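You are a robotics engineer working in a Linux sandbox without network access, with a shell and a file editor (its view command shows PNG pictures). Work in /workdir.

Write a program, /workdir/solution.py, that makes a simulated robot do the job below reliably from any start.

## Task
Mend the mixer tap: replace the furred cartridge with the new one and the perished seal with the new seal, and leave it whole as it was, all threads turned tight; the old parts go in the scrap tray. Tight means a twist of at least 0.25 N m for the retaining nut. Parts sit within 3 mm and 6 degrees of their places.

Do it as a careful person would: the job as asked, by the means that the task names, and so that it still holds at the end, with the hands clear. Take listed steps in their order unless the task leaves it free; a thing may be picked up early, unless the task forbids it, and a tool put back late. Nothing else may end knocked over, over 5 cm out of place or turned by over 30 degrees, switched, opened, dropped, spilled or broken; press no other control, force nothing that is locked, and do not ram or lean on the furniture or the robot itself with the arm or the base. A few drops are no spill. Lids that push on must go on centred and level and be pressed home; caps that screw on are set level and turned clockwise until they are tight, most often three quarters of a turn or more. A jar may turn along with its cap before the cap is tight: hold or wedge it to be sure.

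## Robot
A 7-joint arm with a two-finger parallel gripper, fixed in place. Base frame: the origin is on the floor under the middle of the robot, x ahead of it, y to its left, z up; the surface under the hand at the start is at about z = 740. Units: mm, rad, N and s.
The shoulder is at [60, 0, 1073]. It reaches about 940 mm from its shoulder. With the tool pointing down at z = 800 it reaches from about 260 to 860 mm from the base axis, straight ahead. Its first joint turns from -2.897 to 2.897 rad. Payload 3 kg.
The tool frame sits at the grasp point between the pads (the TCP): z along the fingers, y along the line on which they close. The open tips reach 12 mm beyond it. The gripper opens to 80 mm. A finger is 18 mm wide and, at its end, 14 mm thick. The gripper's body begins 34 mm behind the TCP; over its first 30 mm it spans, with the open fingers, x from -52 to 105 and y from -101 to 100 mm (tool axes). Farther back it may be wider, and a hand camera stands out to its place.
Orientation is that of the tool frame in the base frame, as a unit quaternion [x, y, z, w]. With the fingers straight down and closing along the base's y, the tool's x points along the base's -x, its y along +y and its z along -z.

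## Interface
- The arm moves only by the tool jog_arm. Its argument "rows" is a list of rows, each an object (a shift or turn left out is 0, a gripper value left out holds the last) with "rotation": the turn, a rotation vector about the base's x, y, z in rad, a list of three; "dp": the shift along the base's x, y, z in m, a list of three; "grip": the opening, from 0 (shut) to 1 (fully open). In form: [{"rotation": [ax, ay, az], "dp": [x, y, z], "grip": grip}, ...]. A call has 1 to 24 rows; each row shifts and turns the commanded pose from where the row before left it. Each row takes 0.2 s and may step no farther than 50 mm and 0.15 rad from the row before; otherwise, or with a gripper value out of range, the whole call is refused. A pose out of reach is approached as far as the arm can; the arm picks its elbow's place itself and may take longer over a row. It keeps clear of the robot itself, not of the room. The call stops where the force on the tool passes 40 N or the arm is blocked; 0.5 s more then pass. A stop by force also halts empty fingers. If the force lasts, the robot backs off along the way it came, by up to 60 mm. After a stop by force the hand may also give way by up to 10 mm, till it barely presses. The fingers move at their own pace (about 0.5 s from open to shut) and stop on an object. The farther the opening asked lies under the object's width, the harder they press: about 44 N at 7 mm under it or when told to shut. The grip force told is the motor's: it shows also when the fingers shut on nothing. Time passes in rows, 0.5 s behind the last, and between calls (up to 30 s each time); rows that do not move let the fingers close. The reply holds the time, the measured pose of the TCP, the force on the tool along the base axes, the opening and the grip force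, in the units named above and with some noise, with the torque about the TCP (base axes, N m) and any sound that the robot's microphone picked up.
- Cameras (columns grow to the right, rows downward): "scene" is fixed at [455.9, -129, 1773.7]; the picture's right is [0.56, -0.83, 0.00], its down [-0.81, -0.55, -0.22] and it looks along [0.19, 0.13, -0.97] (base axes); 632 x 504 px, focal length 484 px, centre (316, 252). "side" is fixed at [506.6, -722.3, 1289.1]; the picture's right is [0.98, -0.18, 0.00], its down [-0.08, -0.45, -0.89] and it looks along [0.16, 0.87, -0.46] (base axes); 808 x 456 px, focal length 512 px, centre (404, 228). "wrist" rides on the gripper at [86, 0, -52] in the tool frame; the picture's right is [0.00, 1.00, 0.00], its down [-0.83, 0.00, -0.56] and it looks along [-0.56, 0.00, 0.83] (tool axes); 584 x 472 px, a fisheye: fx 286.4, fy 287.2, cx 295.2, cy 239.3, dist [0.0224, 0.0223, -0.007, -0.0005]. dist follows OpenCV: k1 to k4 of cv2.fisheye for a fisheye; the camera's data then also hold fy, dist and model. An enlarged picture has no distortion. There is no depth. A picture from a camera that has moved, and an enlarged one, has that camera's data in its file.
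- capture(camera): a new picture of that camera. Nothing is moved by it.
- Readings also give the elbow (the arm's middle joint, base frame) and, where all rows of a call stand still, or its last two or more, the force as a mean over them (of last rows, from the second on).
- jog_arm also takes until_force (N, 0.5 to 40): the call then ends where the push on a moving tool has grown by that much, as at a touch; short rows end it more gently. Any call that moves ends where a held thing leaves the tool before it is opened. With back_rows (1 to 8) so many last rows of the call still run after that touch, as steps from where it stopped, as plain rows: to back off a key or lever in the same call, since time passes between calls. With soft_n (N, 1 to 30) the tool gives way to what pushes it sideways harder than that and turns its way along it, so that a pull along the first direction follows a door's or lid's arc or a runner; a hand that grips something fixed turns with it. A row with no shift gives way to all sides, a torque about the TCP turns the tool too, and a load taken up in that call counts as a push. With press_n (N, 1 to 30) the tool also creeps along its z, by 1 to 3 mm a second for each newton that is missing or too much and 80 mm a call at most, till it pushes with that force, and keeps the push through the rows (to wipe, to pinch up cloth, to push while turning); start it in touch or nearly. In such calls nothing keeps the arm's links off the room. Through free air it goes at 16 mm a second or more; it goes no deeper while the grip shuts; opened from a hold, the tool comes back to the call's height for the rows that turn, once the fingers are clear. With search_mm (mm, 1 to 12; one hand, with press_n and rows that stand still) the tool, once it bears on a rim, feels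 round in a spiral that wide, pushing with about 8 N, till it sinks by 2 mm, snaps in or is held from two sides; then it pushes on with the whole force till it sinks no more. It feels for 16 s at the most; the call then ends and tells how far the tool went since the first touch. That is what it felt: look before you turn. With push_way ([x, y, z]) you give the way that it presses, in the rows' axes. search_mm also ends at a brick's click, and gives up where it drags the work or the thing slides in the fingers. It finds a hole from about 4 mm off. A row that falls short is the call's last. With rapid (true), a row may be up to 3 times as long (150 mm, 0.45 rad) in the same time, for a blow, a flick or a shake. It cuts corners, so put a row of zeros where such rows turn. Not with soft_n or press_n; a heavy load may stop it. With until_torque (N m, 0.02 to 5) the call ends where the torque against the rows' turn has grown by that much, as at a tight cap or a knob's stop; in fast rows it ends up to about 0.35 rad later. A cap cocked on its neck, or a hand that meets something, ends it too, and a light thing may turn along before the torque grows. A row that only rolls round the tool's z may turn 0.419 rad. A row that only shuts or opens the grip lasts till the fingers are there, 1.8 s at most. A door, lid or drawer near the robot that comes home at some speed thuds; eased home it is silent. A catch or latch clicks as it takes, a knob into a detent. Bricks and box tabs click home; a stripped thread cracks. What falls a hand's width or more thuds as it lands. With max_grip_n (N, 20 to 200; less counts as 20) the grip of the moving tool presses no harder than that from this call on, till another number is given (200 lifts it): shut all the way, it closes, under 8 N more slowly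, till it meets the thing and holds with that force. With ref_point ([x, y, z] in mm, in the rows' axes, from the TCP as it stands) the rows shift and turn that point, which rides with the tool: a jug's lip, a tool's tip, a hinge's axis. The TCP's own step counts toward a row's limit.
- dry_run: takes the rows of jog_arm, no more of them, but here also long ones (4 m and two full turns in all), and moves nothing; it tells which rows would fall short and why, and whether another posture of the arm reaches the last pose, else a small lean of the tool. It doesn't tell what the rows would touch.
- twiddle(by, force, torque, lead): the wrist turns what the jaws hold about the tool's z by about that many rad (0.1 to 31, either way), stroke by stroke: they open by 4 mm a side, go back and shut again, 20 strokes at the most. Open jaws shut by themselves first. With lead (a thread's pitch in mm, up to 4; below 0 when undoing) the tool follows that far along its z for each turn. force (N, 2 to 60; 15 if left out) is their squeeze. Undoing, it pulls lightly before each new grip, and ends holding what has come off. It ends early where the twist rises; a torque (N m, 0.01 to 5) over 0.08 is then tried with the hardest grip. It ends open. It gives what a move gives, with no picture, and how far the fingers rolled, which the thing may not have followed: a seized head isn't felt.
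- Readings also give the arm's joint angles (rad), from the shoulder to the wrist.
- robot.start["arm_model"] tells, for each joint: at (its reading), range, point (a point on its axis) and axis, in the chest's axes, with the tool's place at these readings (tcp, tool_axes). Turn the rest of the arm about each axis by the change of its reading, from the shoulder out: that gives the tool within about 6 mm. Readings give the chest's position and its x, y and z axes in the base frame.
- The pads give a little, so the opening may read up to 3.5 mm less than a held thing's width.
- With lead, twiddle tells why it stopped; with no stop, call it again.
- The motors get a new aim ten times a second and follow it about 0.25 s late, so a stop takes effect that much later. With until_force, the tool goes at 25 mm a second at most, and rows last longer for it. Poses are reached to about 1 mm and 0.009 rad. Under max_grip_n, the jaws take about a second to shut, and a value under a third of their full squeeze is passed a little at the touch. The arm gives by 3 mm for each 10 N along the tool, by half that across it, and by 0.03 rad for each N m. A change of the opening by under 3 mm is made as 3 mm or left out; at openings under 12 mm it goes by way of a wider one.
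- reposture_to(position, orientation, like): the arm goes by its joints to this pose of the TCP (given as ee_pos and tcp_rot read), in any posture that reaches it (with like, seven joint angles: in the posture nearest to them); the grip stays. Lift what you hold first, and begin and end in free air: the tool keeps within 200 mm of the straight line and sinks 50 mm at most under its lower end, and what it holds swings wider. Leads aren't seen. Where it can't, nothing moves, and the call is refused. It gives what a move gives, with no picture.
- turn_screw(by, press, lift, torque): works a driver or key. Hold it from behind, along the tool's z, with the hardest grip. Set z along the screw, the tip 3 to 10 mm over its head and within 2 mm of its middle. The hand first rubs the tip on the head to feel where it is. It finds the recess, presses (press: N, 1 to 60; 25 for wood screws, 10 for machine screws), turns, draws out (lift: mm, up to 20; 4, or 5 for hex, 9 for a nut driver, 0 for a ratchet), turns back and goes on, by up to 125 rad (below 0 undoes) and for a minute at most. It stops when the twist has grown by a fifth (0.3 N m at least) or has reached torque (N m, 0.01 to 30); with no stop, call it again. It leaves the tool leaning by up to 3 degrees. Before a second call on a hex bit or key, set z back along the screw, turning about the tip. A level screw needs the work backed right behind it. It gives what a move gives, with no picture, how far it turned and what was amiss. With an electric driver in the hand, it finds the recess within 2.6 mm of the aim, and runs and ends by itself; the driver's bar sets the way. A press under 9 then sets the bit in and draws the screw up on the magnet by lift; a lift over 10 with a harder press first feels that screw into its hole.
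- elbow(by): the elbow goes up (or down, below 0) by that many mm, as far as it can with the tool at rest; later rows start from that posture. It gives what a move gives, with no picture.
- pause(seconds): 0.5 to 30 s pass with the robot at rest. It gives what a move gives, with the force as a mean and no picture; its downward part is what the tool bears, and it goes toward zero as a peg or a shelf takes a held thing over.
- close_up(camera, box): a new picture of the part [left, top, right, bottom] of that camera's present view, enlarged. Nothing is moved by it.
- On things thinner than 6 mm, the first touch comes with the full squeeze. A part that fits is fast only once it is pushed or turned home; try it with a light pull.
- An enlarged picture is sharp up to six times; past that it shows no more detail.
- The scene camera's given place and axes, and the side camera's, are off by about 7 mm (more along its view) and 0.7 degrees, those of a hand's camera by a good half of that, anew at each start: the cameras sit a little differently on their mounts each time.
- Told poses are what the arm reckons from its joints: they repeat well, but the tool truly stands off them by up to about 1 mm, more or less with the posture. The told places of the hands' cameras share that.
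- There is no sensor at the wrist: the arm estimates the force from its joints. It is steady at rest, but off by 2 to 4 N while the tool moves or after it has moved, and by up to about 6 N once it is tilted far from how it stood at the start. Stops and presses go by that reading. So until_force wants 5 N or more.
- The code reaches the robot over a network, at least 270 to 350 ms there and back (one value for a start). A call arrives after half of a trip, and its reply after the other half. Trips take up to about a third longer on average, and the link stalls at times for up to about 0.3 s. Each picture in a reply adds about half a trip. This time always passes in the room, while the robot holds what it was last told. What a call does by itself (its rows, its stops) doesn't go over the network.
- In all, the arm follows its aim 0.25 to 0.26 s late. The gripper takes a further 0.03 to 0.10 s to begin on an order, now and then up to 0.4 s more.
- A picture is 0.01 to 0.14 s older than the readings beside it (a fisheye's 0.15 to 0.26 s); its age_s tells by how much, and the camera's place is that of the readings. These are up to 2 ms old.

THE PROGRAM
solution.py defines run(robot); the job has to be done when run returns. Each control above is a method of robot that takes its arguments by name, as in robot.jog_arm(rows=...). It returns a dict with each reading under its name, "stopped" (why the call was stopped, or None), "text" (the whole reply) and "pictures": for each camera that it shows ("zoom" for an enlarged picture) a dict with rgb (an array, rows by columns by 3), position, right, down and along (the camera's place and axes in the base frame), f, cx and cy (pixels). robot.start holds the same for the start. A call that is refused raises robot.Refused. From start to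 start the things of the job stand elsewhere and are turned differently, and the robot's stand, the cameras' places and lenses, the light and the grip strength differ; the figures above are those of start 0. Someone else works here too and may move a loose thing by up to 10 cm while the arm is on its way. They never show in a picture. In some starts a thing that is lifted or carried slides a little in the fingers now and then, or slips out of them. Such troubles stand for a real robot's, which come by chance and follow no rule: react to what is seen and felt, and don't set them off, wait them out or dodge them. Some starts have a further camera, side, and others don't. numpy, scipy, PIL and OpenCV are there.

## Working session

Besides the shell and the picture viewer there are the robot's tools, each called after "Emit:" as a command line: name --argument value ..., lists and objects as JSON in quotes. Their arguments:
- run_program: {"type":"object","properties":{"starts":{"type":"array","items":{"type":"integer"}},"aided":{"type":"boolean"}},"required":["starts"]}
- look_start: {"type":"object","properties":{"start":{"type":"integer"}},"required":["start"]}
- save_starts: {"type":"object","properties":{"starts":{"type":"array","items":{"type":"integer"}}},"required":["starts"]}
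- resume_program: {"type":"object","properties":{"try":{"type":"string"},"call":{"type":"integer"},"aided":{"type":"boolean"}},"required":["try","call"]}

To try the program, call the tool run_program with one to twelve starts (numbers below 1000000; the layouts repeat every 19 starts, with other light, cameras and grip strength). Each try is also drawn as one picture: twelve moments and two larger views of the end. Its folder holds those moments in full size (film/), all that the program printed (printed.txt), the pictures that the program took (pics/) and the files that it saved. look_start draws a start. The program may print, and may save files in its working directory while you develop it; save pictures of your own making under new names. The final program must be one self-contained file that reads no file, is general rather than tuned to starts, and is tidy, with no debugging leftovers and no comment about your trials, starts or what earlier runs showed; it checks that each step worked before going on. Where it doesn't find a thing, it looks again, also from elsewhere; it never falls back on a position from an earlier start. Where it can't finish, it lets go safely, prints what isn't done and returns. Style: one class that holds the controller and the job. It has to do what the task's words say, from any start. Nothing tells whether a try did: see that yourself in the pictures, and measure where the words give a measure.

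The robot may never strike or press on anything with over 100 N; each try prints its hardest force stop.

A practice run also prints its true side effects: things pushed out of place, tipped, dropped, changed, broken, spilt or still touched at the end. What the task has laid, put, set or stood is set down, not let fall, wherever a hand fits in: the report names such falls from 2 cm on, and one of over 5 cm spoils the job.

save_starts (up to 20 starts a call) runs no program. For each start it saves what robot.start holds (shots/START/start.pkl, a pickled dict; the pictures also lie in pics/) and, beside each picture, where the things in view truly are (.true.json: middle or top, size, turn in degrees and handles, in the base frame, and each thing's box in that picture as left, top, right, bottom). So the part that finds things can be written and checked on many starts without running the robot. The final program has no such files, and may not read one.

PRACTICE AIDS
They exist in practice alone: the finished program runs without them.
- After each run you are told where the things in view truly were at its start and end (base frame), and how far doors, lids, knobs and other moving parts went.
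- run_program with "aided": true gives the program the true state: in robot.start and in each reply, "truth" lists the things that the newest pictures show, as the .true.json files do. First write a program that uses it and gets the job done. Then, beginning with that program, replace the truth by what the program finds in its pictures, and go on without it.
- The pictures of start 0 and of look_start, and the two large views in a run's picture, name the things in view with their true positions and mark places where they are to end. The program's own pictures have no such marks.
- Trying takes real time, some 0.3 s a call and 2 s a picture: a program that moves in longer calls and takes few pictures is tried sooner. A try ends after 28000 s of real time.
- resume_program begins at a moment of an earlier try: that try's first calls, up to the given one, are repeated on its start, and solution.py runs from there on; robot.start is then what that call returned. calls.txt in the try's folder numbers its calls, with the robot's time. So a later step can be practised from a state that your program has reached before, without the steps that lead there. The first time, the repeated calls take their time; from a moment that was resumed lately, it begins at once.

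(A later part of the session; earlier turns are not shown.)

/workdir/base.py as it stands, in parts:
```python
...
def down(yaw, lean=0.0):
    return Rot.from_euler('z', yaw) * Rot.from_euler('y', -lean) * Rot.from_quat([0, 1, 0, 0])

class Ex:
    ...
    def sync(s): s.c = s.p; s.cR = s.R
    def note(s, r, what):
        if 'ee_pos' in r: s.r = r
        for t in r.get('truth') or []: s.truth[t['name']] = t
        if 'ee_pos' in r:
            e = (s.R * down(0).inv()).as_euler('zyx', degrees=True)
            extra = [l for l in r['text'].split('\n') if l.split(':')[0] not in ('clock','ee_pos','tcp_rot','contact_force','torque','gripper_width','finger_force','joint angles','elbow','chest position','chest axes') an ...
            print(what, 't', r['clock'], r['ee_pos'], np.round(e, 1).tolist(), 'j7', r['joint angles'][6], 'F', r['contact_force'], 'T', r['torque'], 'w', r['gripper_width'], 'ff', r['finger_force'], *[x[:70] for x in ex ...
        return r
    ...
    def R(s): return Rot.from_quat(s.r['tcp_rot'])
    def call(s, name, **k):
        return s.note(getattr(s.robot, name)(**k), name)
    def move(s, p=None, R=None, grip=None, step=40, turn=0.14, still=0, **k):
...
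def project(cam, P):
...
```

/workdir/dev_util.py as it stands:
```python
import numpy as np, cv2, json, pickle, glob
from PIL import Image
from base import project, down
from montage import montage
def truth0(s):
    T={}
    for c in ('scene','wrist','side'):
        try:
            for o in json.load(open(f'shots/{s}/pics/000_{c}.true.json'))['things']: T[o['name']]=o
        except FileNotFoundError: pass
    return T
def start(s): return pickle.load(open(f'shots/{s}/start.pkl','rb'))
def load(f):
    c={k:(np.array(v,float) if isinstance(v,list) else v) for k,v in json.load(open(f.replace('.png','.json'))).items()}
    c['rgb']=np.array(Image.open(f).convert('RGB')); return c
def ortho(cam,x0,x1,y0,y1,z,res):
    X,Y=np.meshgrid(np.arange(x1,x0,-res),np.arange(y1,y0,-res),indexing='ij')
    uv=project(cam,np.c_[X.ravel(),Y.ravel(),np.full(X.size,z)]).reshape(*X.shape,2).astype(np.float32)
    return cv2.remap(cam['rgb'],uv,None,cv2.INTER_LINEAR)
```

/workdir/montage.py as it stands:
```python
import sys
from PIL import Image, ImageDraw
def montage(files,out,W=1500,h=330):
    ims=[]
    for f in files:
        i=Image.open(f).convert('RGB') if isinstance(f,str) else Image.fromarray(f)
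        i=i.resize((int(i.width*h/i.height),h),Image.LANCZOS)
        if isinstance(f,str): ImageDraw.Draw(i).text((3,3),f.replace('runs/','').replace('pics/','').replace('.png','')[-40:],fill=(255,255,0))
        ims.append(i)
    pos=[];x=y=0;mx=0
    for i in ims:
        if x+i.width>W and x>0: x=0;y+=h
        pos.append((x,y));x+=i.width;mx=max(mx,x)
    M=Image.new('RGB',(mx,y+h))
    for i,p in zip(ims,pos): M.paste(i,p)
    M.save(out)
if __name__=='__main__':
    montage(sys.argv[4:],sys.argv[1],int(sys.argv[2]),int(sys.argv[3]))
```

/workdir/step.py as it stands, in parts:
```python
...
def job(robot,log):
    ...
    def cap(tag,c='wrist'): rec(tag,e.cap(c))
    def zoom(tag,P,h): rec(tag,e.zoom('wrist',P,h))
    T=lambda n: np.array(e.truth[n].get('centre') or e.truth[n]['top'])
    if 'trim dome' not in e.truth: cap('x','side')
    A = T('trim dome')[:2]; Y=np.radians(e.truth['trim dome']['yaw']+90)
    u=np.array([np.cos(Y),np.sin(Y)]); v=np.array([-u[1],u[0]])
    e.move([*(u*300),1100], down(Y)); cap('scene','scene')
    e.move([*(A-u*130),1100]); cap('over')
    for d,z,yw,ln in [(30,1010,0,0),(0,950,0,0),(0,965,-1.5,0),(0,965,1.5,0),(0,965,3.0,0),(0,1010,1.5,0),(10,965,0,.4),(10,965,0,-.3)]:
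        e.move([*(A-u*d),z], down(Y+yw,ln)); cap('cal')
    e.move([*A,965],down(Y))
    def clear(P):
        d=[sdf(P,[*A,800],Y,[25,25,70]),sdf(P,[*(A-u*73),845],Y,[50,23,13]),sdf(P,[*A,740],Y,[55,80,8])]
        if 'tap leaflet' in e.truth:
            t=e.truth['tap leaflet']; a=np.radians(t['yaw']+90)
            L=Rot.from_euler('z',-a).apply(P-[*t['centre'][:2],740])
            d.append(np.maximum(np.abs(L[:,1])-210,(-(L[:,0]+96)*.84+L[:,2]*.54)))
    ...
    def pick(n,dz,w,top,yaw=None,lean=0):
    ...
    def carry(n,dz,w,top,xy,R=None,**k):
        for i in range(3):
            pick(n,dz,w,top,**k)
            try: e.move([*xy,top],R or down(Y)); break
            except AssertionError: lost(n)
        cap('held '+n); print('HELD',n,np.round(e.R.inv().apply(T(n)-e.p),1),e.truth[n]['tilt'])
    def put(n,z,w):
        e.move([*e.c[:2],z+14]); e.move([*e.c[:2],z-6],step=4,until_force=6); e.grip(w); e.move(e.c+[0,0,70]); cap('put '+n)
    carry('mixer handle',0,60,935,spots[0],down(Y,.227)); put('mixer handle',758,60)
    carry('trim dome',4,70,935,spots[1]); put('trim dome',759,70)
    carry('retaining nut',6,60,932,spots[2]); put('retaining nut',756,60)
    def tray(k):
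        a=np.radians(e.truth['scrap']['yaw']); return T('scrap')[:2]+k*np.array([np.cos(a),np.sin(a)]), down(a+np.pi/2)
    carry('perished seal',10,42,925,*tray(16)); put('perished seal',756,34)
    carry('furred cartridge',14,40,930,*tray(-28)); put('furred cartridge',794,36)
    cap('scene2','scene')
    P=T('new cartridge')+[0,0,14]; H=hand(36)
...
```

```bash
cd /workdir && cat > tmp/ba.py <<'E'
import sys; sys.path.insert(0,'/workdir')
from dev_util import *
from scipy.spatial.transform import Rotation as Rot
from scipy.optimize import least_squares
ims=[]
for s in (1,2,3,5,10,14):
    L=pickle.load(open(f'runs/015_start{s}/log.pkl','rb'))
    V=[l for l in L if l['tag']=='cal']
    t=V[0]['truth']['trim dome']; A=np.array([*t['centre'][:2],740]); Y=np.radians(t['yaw']+90)
    Rz=Rot.from_euler('z',Y)
    pts=np.array([(13,-7,173),(13,7,173),(38,62,8),(38,-62,8),(-38,62,8),(-38,-62,8)],float)
    row=[]
    for l in V:
        uv=project(l['pic'],Rz.apply(pts)+A)
        c=uv[:2].mean(0).astype(int)
        row.append(cv2.resize(l['pic']['rgb'][c[1]-35:c[1]+35,c[0]-35:c[0]+35],None,fx=3,fy=3,interpolation=cv2.INTER_CUBIC))
    ims.append(np.hstack(row))
Image.fromarray(np.vstack(ims)).save('tmp/m1.png')
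E
python3 tmp/ba.py
```

```text
(no output)
```

View /workdir/tmp/m1.png

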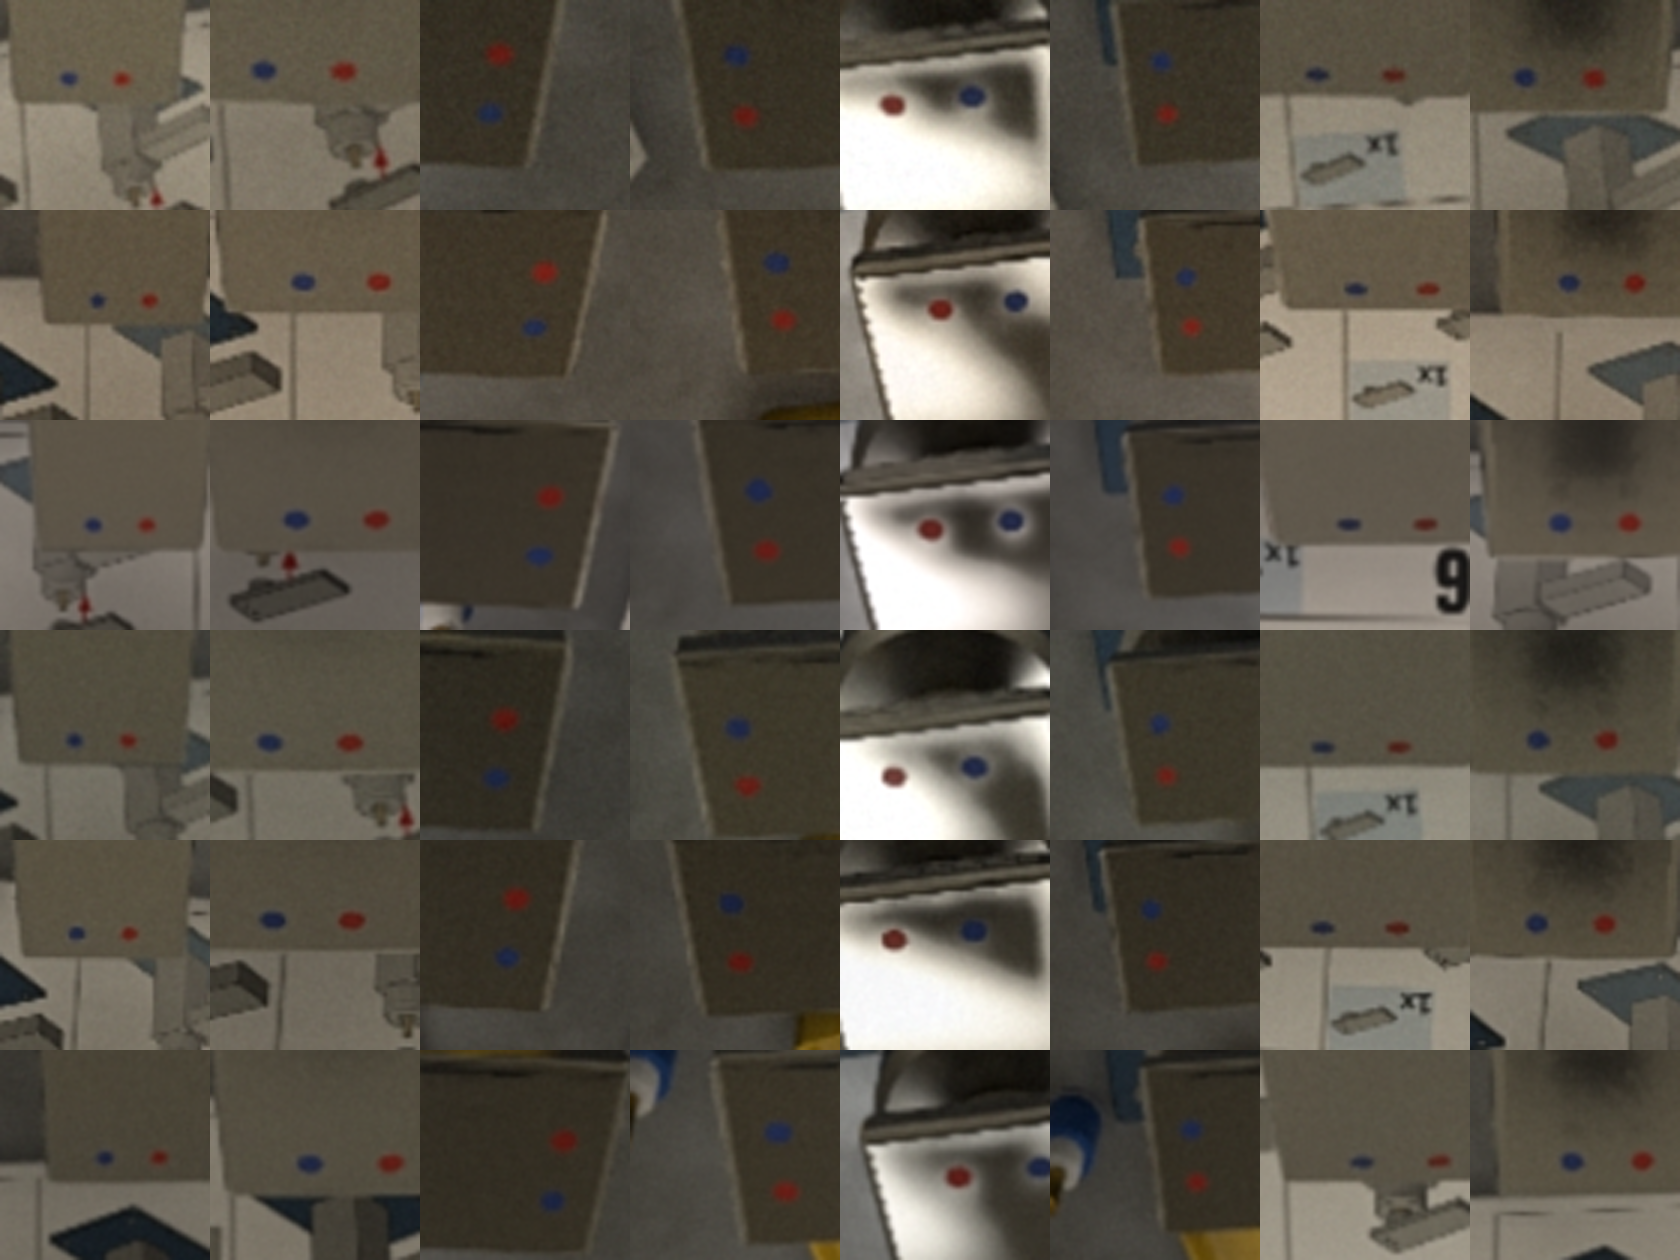

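```bash
cd /workdir && cat > tmp/ba.py <<'E'
import sys; sys.path.insert(0,'/workdir')
from dev_util import *
from scipy.spatial.transform import Rotation as Rot
from scipy.optimize import least_squares
np.set_printoptions(precision=2,suppress=True,linewidth=200)
def corr(l,m):
    c=dict(l['pic']); R=Rot.from_quat(l['q']); D=R*Rot.from_rotvec(m[3:])*R.inv()
    c['position']=np.array(c['position'])+R.apply(m[:3])
    for k in ('right','down','along'): c[k]=D.apply(c[k])
    return c
def dog(f,s): return cv2.GaussianBlur(f,(0,0),s)-cv2.GaussianBlur(f,(0,0),2.2*s)
def peak(F,uv,r):
    u,v=np.round(uv).astype(int)
    if min(u,v)<r+2 or u>F.shape[1]-r-3 or v>F.shape[0]-r-3: return None,0
    w=F[v-r:v+r+1,u-r:u+r+1]; j,i=np.unravel_index(w.argmax(),w.shape); u+=i-r; v+=j-r
    if i in (0,2*r) or j in (0,2*r): return None,0
    sub=lambda a,b,c: .5*(a-c)/(a-2*b+c)
    return np.array([u+sub(*F[v,u-1:u+2]),v+sub(*F[v-1:v+2,u])]),F[v,u]
out={}
for s in (1,2,3,5,10,14):
    L=pickle.load(open(f'runs/015_start{s}/log.pkl','rb'))
    V=[l for l in L if l['tag'] in('cal','over')]
    t=V[0]['truth']['trim dome']; A=np.array([*t['centre'][:2],740]); Y=np.radians(t['yaw']+90)
    Rz=Rot.from_euler('z',Y)
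    pts=Rz.apply(np.array([(11,-6,173),(11,6,173),(38,62,8),(38,-62,8),(-38,62,8),(-38,-62,8)],float))+A
    obs=[]
    for k,l in enumerate(V):
        rgb=l['pic']['rgb'].astype(np.float32); F=dog(rgb[...,0]-rgb[...,2],2)
        uv=project(l['pic'],pts[:2]); d=uv[1]-uv[0]
        G=np.minimum(-F,cv2.warpAffine(F,np.float32([[1,0,-d[0]],[0,1,-d[1]]]),F.shape[::-1]))
        p,q=peak(G,uv[0],30)
        obs+= [(k,0,peak(-F,p,4)[0]),(k,1,peak(F,p+d,4)[0])]
    def res(x):
        P=x[6:].reshape(-1,3); C=[corr(l,x[:6]*[1,1,1,.01,.01,.01]) for l in V]
        return np.r_[np.concatenate([project(C[k],P[j])[0]-uv for k,j,uv in obs]),x[:3]/5*.3,x[3:6]/.7*.3,(x[6:]-pts.ravel())*.001]
    x=least_squares(res,np.r_[np.zeros(6),pts.ravel()],loss='soft_l1').x
    print(s,'dots',x[:6],Rz.inv().apply(x[6:12].reshape(-1,3)-A).ravel(),np.std(res(x)[:2*len(obs)]).round(2))
    for k,l in enumerate(V):
        rgb=l['pic']['rgb'].astype(np.float32); F=dog((rgb[...,0]-rgb[...,2])/(rgb.sum(2)+30),2)
        uv=project(corr(l,x[:6]*[1,1,1,.01,.01,.01]),pts)
        for j in range(2,6):
            p,q=peak(F,uv[j],7)
            if q>.05: obs.append((k,j,p))
    x=least_squares(res,x,loss='cauchy').x
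    r=res(x)[:2*len(obs)].reshape(-1,2)
    print(s,'all ',x[:6],Rz.inv().apply(x[6:].reshape(-1,3)-A).ravel(),np.median(np.abs(r)).round(2),len(obs),(np.abs(r).max(1)>2).sum())
    print('   ',r[:18:2].ravel())
    out[s]=x[:6]*[1,1,1,.01,.01,.01]
pickle.dump(out,open('tmp/mounts.pkl','wb'))
E
python3 tmp/ba.py
```

```text
1 dots [-3.56  1.4   1.24  0.71 -0.7  -2.15] [  9.94  -5.51 172.01   9.82   6.42 172.01] 0.22
1 all  [-3.34  1.08  0.86 -0.01 -0.71 -1.63] [  9.9   -5.59 172.1    9.87   6.36 172.12  40.14  66.07   9.25  40.3  -64.66   9.81 -42.59  65.97   6.99 -42.76 -64.95  10.3 ] 0.15 40 0
    [-0.31 -0.14 -0.24  0.18  0.16  0.39 -0.12  0.11  0.02 -0.13  0.05  0.12 -0.68  0.14 -0.16 -0.25  0.78 -0.53]
2 dots [ 1.43 -4.84 -6.21 -0.31 -0.16 -0.09] [ 11.2   -6.57 172.31  11.32   5.43 172.19] 0.46
2 all  [ 1.2  -4.7  -6.14 -0.15 -0.24 -0.14] [ 11.16  -6.55 172.69  11.27   5.43 172.54  42.34  65.3    7.79  41.84 -66.73   7.72 -41.63  65.25   8.44 -41.82 -66.51   8.15] 0.17 42 0
    [ 0.29  0.01  0.12 -1.44  0.17  0.13 -0.23 -0.45 -0.3   0.05  0.93 -0.06  0.19  0.1   0.19  0.27 -0.5   0.15]
3 dots [-1.93 -3.67  0.08 -0.28  0.27 -0.04] [ 12.29  -6.4  173.75  12.35   5.6  173.72] 0.34
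3 all  [-2.48 -3.54  0.32 -0.15  0.24 -0.08] [ 12.24  -6.34 174.28  12.28   5.58 174.24  43.84  65.72   8.16  43.22 -66.54   9.29 -40.44  65.35  10.18 -40.32 -66.36   9.1 ] 0.18 41 0
    [ 0.08  0.16  0.25 -0.41 -0.05  1.18 -0.03 -0.44  0.02  0.31  0.35 -0.25  0.22  0.09 -0.09  0.   -0.35 -0.23]
5 dots [ 1.74  2.25  2.45 -0.01 -0.41  0.51] [ 10.2   -5.44 173.34  10.22   6.72 173.34] 0.28
5 all  [ 1.55  2.21  2.14 -0.02 -0.39  0.48] [ 10.19  -5.42 173.81  10.21   6.72 173.81  41.56  67.3    7.37  41.45 -65.82   8.29 -43.37  66.65   9.56 -42.85 -65.8    8.55] 0.2 39 0
    [-0.26  0.17  0.23 -0.56  0.41 -0.14  0.01  0.23  0.15  0.33 -0.16 -0.49  0.04  0.01 -0.53  0.25 -0.28 -0.06]
10 dots [-1.07  0.67 -3.5  -0.7  -0.25 -0.29] [ 11.92  -5.53 173.62  12.04   6.61 173.6 ] 0.45
10 all  [-1.75  0.94 -3.15 -0.25 -0.31 -0.54] [ 11.89  -5.41 174.32  11.95   6.62 174.28  43.81  67.72   6.32  43.56 -65.9    6.12 -41.19  66.89   9.61 -41.23 -65.73   7.82] 0.19 38 0
    [ 0.53  0.15 -0.13 -0.61 -0.57  1.65 -0.12 -0.4  -0.1  -0.25  0.2  -0.04  0.19  0.27  0.73  0.16 -0.14 -0.06]
14 dots [-11.21  -7.89   1.85  -1.32   4.53  -1.06] [ 10.57  -6.7  177.41  10.5    4.56 177.37] 2.34
14 all  [-1.26 -5.88  3.9  -0.13 -0.12  0.46] [ 11.58  -7.21 173.04  11.6    4.85 172.98  11.55  48.28  78.76  40.47 -66.49  11.06 -41.19  65.15   8.15 -41.67 -67.11   8.6 ] 0.13 27 3
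    [  4.84 -14.93  -0.06   0.09   0.06   0.04   0.03  -0.2    0.15  -0.35   0.02   0.06   0.1    0.09   0.14   0.08  -0.23   0.27]
```

```bash
cd /workdir && python3 - <<'E'
s=open('aided_step.py').read()
a=s.index("    carry('mixer handle',0,60,935,spots[0]")
s=s[:a]+'''    rng=np.random.default_rng(int(abs(e.robot.start['ee_pos'][0])*10))
    def drop(n,dz,w,top,xy,**k):
        try: pick(n,dz,w,top,**k)
        except AssertionError: return
        d=np.r_[xy-e.c[:2],0]; N=int(np.linalg.norm(d)/20)+1; k=int(rng.uniform(.45,.85)*N)
        rows=[dict(dp=list(d/N/1000)) for i in range(N)]; rows[k]['grip']=(e.r['gripper_width']+10)/80
        p0=e.c+d*(k+1)/N
        r=e.call('jog_arm',rows=rows); e.sync(); e.call('pause',seconds=4); cap('lost '+n); cap('lost '+n,'scene')
        out.append((n,p0))
    out=[]
    def side(a,b): return A-u*a+v*b
    drop('mixer handle',0,60,935,side(260,160))
    drop('trim dome',4,70,935,side(260,-100))
    drop('retaining nut',6,60,932,side(330,40))
    drop('perished seal',10,42,925,side(150,250))
    drop('furred cartridge',14,40,930,side(60,250))
    e.move([*(u*300),1100], down(Y),grip=80); cap('scene3','scene')
    for n,p0 in out:
        P=T(n)
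        if not 330<np.linalg.norm(P[:2])<800 or P[2]<730: continue
        z=930 if np.linalg.norm(P[:2]-side(60,0))<200 else 840
        e.move([*P[:2],950],down(Y)); cap('far '+n)
        for yw in (0,1.5):
            e.move([*P[:2],z],down(Y+yw)); cap('near '+n); zoom('zoom '+n,P,70 if 'handle' in n else 45)
        e.move([*P[:2],950])
    for n,p0 in out: print('DROP',n,np.round(p0[:2]-A),T(n)-[*A,740],e.truth[n]['tilt'],e.truth[n]['foot_top_z'])
'''
s=s.replace("(0,965,-1.5,0),(0,965,1.5,0),(0,965,3.0,0),(0,1010,1.5,0)","(0,965,-1.5,0),(0,965,1.5,0)")
open('step.py','w').write(s)
b=open('base.py').read().replace("            print(what,","            if 0: print(what,")
open('solution.py','w').write(b+s)
E
```

```text
(no output)
```

Emit:
run_program --starts '[0,4,6,7,9,12,13,16]' --aided true

```text
start 0: the program ran to its end; ended at 277 s after 128 calls; force stops 0; side effects: mx old seal was dropped, not set down; mx old was dropped, not set down; picture: runs/016_start0/film.png
truly, at the start (base frame, mm): new cartridge middle [637.0, -55.0, 776.0], turned 141.0 degrees; new seal middle [639.0, -239.0, 765.0], turned -99.0 degrees; trim dome middle [738.0, 40.0, 873.0], turned -90.0 degrees; mixer handle middle [709.0, 40.0, 902.0], turned -90.0 degrees; scrap top [763.0, 310.0, 744.0], turned -92.0 degrees; spares block middle [643.0, -211.0, 753.0], turned -99.0 degrees
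truly, at the end (base frame, mm): new cartridge middle [637.0, -55.0, 776.0], turned 141.0 degrees; new seal middle [639.0, -239.0, 765.0], turned -99.0 degrees; retaining nut middle [570.0, 62.0, 750.0], turned 88.0 degrees; trim dome middle [602.0, -12.0, 755.0], turned -89.0 degrees; mixer handle middle [477.0, 191.0, 747.0], turned -104.0 degrees; furred cartridge middle [703.0, 183.0, 776.0], turned -90.0 degrees; perished seal middle [653.0, 181.0, 742.0], turned -90.0 degrees; scrap top [763.0, 310.0, 744.0], turned -92.0 degrees; scrap tray middle [763.0, 310.0, 754.0], turned -92.0 degrees; tap leaflet middle [943.0, -34.0, 873.0], turned -81.0 degrees; spares block middle [643.0, -211.0, 753.0], turned -99.0 degrees
DROP mixer handle [-211.  130.] [-261.  151.    7.] 13 [725.0, 768.0]
DROP trim dome [-149.  -57.] [-136.  -52.   15.] 0 [740.0, 769.0]
DROP retaining nut [-175.   21.] [-168.   22.   10.] 0 [740.0, 759.0]
DROP perished seal [-90. 150.] [-85. 141.   2.] 0 [740.0, 745.0]
DROP furred cartridge [-37. 154.] [-35. 143.  36.] 0 [740.0, 812.0]

start 4: the program ran to its end; ended at 292 s after 128 calls; force stops 0; side effects: mx old was dropped, not set down; mx old seal was dropped, not set down; picture: runs/016_start4/film.png
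truly, at the start (base frame, mm): new cartridge middle [719.0, -293.0, 776.0], turned 151.0 degrees; new seal middle [649.0, -326.0, 765.0], turned -82.0 degrees; trim dome middle [688.0, -10.0, 873.0], turned -90.0 degrees; mixer handle middle [659.0, -10.0, 902.0], turned -90.0 degrees; scrap top [631.0, 231.0, 744.0], turned -78.0 degrees
truly, at the end (base frame, mm): new cartridge middle [719.0, -293.0, 776.0], turned 151.0 degrees; new seal middle [649.0, -326.0, 765.0], turned -82.0 degrees; retaining nut middle [520.0, 12.0, 750.0], turned 89.0 degrees; trim dome middle [608.0, -57.0, 755.0], turned -69.0 degrees; mixer handle middle [455.0, 131.0, 747.0], turned -113.0 degrees; furred cartridge middle [657.0, 111.0, 776.0], turned -173.0 degrees; perished seal middle [623.0, 96.0, 742.0], turned -90.0 degrees; scrap top [631.0, 232.0, 744.0], turned -78.0 degrees; scrap tray middle [631.0, 232.0, 754.0], turned -78.0 degrees; tap leaflet middle [899.0, -99.0, 873.0], turned -85.0 degrees
DROP mixer handle [-146.   90.] [-233.  141.    7.] 13 [725.0, 768.0]
DROP trim dome [-167.  -64.] [-80. -47.  15.] 180 [740.0, 769.0]
DROP retaining nut [-175.   21.] [-168.   22.   10.] 0 [740.0, 759.0]
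DROP perished seal [-70. 117.] [-65. 106.   2.] 0 [740.0, 745.0]
DROP furred cartridge [-42. 173.] [-31. 121.  36.] 0 [740.0, 812.0]

start 6: the program ran to its end; ended at 281 s after 128 calls; force stops 0; side effects: mx old was dropped, not set down; mx old seal was dropped, not set down; picture: runs/016_start6/film.png
truly, at the start (base frame, mm): new cartridge middle [642.0, -250.0, 776.0], turned -114.0 degrees; new seal middle [629.0, -142.0, 765.0], turned -81.0 degrees; trim dome middle [738.0, 140.0, 873.0], turned -90.0 degrees; mixer handle middle [709.0, 140.0, 902.0], turned -90.0 degrees; scrap top [805.0, 388.0, 744.0], turned -74.0 degrees
truly, at the end (base frame, mm): new cartridge middle [642.0, -250.0, 776.0], turned -114.0 degrees; new seal middle [629.0, -142.0, 765.0], turned -81.0 degrees; retaining nut middle [524.0, 211.0, 760.0], turned 126.0 degrees; trim dome middle [611.0, 92.0, 755.0], turned -90.0 degrees; mixer handle middle [456.0, 176.0, 755.0], turned -145.0 degrees; furred cartridge middle [737.0, 219.0, 761.0], turned -156.0 degrees; perished seal middle [613.0, 343.0, 743.0], turned 111.0 degrees; scrap top [805.0, 388.0, 744.0], turned -74.0 degrees; scrap tray middle [805.0, 388.0, 754.0], turned -74.0 degrees; tap leaflet middle [971.0, 68.0, 873.0], turned -100.0 degrees; spares block middle [625.0, -114.0, 753.0], turned -81.0 degrees
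DROP mixer handle [-195.  120.] [-282.   36.   15.] 61 [733.0, 778.0]
DROP trim dome [-130.  -50.] [-127.  -48.   15.] 0 [740.0, 769.0]
DROP retaining nut [-272.   33.] [-214.   71.   20.] 90 [732.0, 787.0]
DROP perished seal [-130.  217.] [-125.  203.    3.] 180 [740.0, 745.0]
DROP furred cartridge [-28. 116.] [-1. 79. 21.] 75 [736.0, 786.0]

start 7: the program ran to its end; ended at 277 s after 119 calls; force stops 0; side effects: mx old was dropped, not set down; mx old seal was dropped, not set down; picture: runs/016_start7/film.png
truly, at the start (base frame, mm): new cartridge middle [745.0, -160.0, 776.0], turned 80.0 degrees; new seal middle [543.0, -220.0, 765.0], turned -114.0 degrees; trim dome middle [688.0, 40.0, 873.0], turned -90.0 degrees; mixer handle middle [659.0, 40.0, 902.0], turned -90.0 degrees; scrap top [638.0, 278.0, 744.0], turned -113.0 degrees; spares block middle [555.0, -195.0, 753.0], turned -114.0 degrees
truly, at the end (base frame, mm): new cartridge middle [745.0, -160.0, 776.0], turned 80.0 degrees; new seal middle [543.0, -220.0, 765.0], turned -114.0 degrees; trim dome middle [563.0, 66.0, 764.0], turned 89.0 degrees; mixer handle middle [536.0, 101.0, 751.0], turned -2.0 degrees; furred cartridge middle [620.0, 139.0, 753.0], turned 97.0 degrees; perished seal middle [610.0, 167.0, 742.0], turned -90.0 degrees; scrap top [639.0, 280.0, 744.0], turned -113.0 degrees; scrap tray middle [639.0, 280.0, 754.0], turned -113.0 degrees; tap leaflet middle [919.0, 45.0, 873.0], turned -81.0 degrees; spares block middle [555.0, -195.0, 753.0], turned -114.0 degrees
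DROP mixer handle [-130.   80.] [-152.   61.   11.] 180 [740.0, 762.0]
DROP trim dome [-149.  -57.] [-125.   26.   24.] 134 [733.0, 794.0]
DROP retaining nut [-174.   22.] [-513.  112. -675.] 90 [41.0, 89.0]
DROP perished seal [-80. 133.] [-78. 127.   2.] 0 [740.0, 745.0]
DROP furred cartridge [-32. 134.] [-68.  99.  13.] 90 [736.0, 769.0]

start 9: the program ran to its end; ended at 277 s after 119 calls; force stops 0; side effects: mx old was dropped, not set down; mx old seal was dropped, not set down; picture: runs/016_start9/film.png
truly, at the start (base frame, mm): new cartridge middle [784.0, -3.0, 776.0], turned 177.0 degrees; new seal middle [722.0, -155.0, 765.0], turned -84.0 degrees; trim dome middle [788.0, 140.0, 873.0], turned -90.0 degrees; mixer handle middle [759.0, 140.0, 902.0], turned -90.0 degrees; scrap top [777.0, 368.0, 744.0], turned -105.0 degrees
truly, at the end (base frame, mm): new cartridge middle [784.0, -3.0, 776.0], turned 177.0 degrees; new seal middle [722.0, -155.0, 765.0], turned -84.0 degrees; retaining nut middle [577.0, 164.0, 750.0], turned 88.0 degrees; trim dome middle [602.0, 55.0, 755.0], turned -90.0 degrees; mixer handle middle [558.0, 204.0, 747.0], turned -58.0 degrees; furred cartridge middle [793.0, 533.0, 753.0], turned -10.0 degrees; perished seal middle [671.0, 336.0, 742.0], turned -90.0 degrees; scrap top [777.0, 368.0, 744.0], turned -105.0 degrees; scrap tray middle [777.0, 368.0, 754.0], turned -105.0 degrees; tap leaflet middle [1024.0, 223.0, 873.0], turned -87.0 degrees
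DROP mixer handle [-146.   90.] [-230.   64.    7.] 13 [725.0, 768.0]
DROP trim dome [-223.  -86.] [-186.  -85.   15.] 0 [740.0, 769.0]
DROP retaining nut [-213.   26.] [-211.   24.   10.] 0 [740.0, 759.0]
DROP perished seal [-120.  200.] [-117.  196.    2.] 0 [740.0, 745.0]
DROP furred cartridge [-46. 193.] [  5. 393.  13.] 90 [740.0, 765.0]

start 12: the program ran to its end; ended at 284 s after 119 calls; force stops 0; side effects: mx old seal was dropped, not set down; mx old was dropped, not set down; picture: runs/016_start12/film.png
truly, at the start (base frame, mm): new cartridge middle [773.0, 12.0, 776.0], turned 78.0 degrees; new seal middle [787.0, -163.0, 765.0], turned -82.0 degrees; trim dome middle [788.0, 140.0, 873.0], turned -90.0 degrees; mixer handle middle [759.0, 140.0, 902.0], turned -90.0 degrees; scrap top [680.0, 292.0, 744.0], turned -62.0 degrees
truly, at the end (base frame, mm): new cartridge middle [773.0, 12.0, 776.0], turned 78.0 degrees; new seal middle [787.0, -163.0, 765.0], turned -82.0 degrees; retaining nut middle [627.0, 160.0, 750.0], turned 90.0 degrees; trim dome middle [646.0, 87.0, 755.0], turned -90.0 degrees; mixer handle middle [497.0, 325.0, 751.0], turned 50.0 degrees; furred cartridge middle [799.0, 266.0, 753.0], turned -78.0 degrees; perished seal middle [705.0, 277.0, 746.0], turned -90.0 degrees; scrap top [679.0, 292.0, 744.0], turned -62.0 degrees; scrap tray middle [679.0, 292.0, 754.0], turned -62.0 degrees; tap leaflet middle [973.0, 89.0, 873.0], turned -84.0 degrees
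DROP mixer handle [-195.  120.] [-291.  185.   11.] 180 [740.0, 762.0]
DROP trim dome [-149.  -57.] [-142.  -53.   15.] 0 [740.0, 769.0]
DROP retaining nut [-175.   21.] [-161.   20.   10.] 0 [740.0, 759.0]
DROP perished seal [-90. 150.] [-83. 137.   6.] 0 [744.0, 749.0]
DROP furred cartridge [-32. 134.] [ 11. 126.  13.] 90 [738.0, 767.0]

start 13: the program ran to its end; ended at 282 s after 128 calls; force stops 0; side effects: mx old seal was dropped, not set down; mx old was dropped, not set down; picture: runs/016_start13/film.png
truly, at the start (base frame, mm): new cartridge middle [625.0, -199.0, 776.0], turned 9.0 degrees; new seal middle [663.0, -98.0, 765.0], turned -106.0 degrees; trim dome middle [738.0, 90.0, 873.0], turned -90.0 degrees; mixer handle middle [709.0, 90.0, 902.0], turned -90.0 degrees; scrap top [715.0, 325.0, 744.0], turned -92.0 degrees; spares block middle [671.0, -71.0, 753.0], turned -106.0 degrees
truly, at the end (base frame, mm): 
DROP mixer handle [-162.  100.] [-237.  154.   11.] 180 [740.0, 762.0]
DROP trim dome [-149.  -57.] [-81. -36.  15.] 180 [740.0, 769.0]
DROP retaining nut [-175.   21.] [-152.   28.   10.] 0 [740.0, 759.0]
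DROP perished seal [-80. 133.] [  0.   0. 175.] 0 [912.0, 917.0]
DROP furred cartridge [-32. 135.] [  0.   0. 130.] 0 [834.0, 906.0]

start 16: the program ran to its end; ended at 289 s after 128 calls; force stops 0; side effects: mx old was dropped, not set down; mx old seal was dropped, not set down; picture: runs/016_start16/film.png
truly, at the start (base frame, mm): new cartridge middle [789.0, -127.0, 776.0], turned -63.0 degrees; new seal middle [663.0, -205.0, 765.0], turned -75.0 degrees; trim dome middle [788.0, 90.0, 873.0], turned -90.0 degrees; mixer handle middle [759.0, 90.0, 902.0], turned -90.0 degrees; scrap top [801.0, 299.0, 744.0], turned -94.0 degrees
truly, at the end (base frame, mm): new cartridge middle [789.0, -127.0, 776.0], turned -63.0 degrees; new seal middle [663.0, -205.0, 765.0], turned -75.0 degrees; retaining nut middle [625.0, 112.0, 750.0], turned 89.0 degrees; trim dome middle [642.0, -133.0, 768.0], turned 68.0 degrees; mixer handle middle [493.0, 411.0, 751.0], turned 120.0 degrees; furred cartridge middle [741.0, 177.0, 756.0], turned 0.0 degrees; perished seal middle [700.0, 237.0, 742.0], turned -90.0 degrees; scrap top [801.0, 299.0, 744.0], turned -94.0 degrees; scrap tray middle [801.0, 299.0, 754.0], turned -94.0 degrees; tap leaflet middle [993.0, 127.0, 873.0], turned -92.0 degrees; spares block middle [655.0, -178.0, 753.0], turned -75.0 degrees
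DROP mixer handle [-211.  130.] [-295.  321.   11.] 180 [740.0, 762.0]
DROP trim dome [-149.  -57.] [-146. -223.   28.] 180 [754.0, 783.0]
DROP retaining nut [-174.   21.] [-163.   22.   10.] 0 [740.0, 760.0]
DROP perished seal [-90. 150.] [-88. 147.   2.] 0 [740.0, 745.0]
DROP furred cartridge [-28. 116.] [-47.  87.  16.] 85 [738.0, 774.0]
```

```bash
cd /workdir && python3 - <<'E'
from dev_util import *
ims=[];im2=[]
for s in (0,4,6,7,9,12,13,16):
    L=pickle.load(open(f'runs/016_start{s}/log.pkl','rb'))
    for l in L:
        if l['tag']=='zoom mixer handle' and s in (0,6,7,12): ims.append(l['pic']['rgb'])
        if l['tag']=='zoom trim dome' and s in (0,4,7): im2.append(l['pic']['rgb'])
        if l['tag']=='zoom retaining nut' and s in (0,6): im2.append(l['pic']['rgb'])
        if l['tag']=='zoom furred cartridge' and s in (7,): im2.append(l['pic']['rgb'])
print([i.shape for i in ims+im2])
montage(ims,'tmp/m1.png',1900,460);montage(im2,'tmp/m2.png',1900,460)
E
tail -50 runs/016_start13/calls.txt | cut -c1-150 | head -30
```

```text
[(584, 584, 3), (584, 584, 3), (584, 584, 3), (584, 584, 3), (584, 584, 3), (584, 584, 3), (584, 584, 3), (584, 584, 3), (584, 584, 3), (584, 584, 3), (584, 584, 3), (584, 584, 3), (584, 584, 3), (584, 584, 3), (584, 584, 3), (584, 584, 3), (584, 584, 3), (584, 584, 3), (584, 584, 3), (584, 584, 3)]
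79 222.4 s pause
80 222.8 s capture
81 223.3 s capture
82 227.2 s jog_arm
83 227.6 s capture
84 230.4 s jog_arm
85 230.7 s capture
86 232.3 s jog_arm
87 232.6 s capture
88 233.2 s close_up
89 236.4 s jog_arm
90 236.7 s capture
91 237.2 s close_up
92 238.8 s jog_arm
93 241.9 s jog_arm
94 242.2 s capture
95 243.4 s jog_arm
96 243.8 s capture
97 244.3 s close_up
98 247.7 s jog_arm
99 248.0 s capture
100 248.6 s close_up
101 249.8 s jog_arm
102 252.8 s jog_arm
103 253.2 s capture
104 254.4 s jog_arm
105 254.7 s capture
106 255.2 s close_up
107 258.6 s jog_arm
108 258.9 s capture
```

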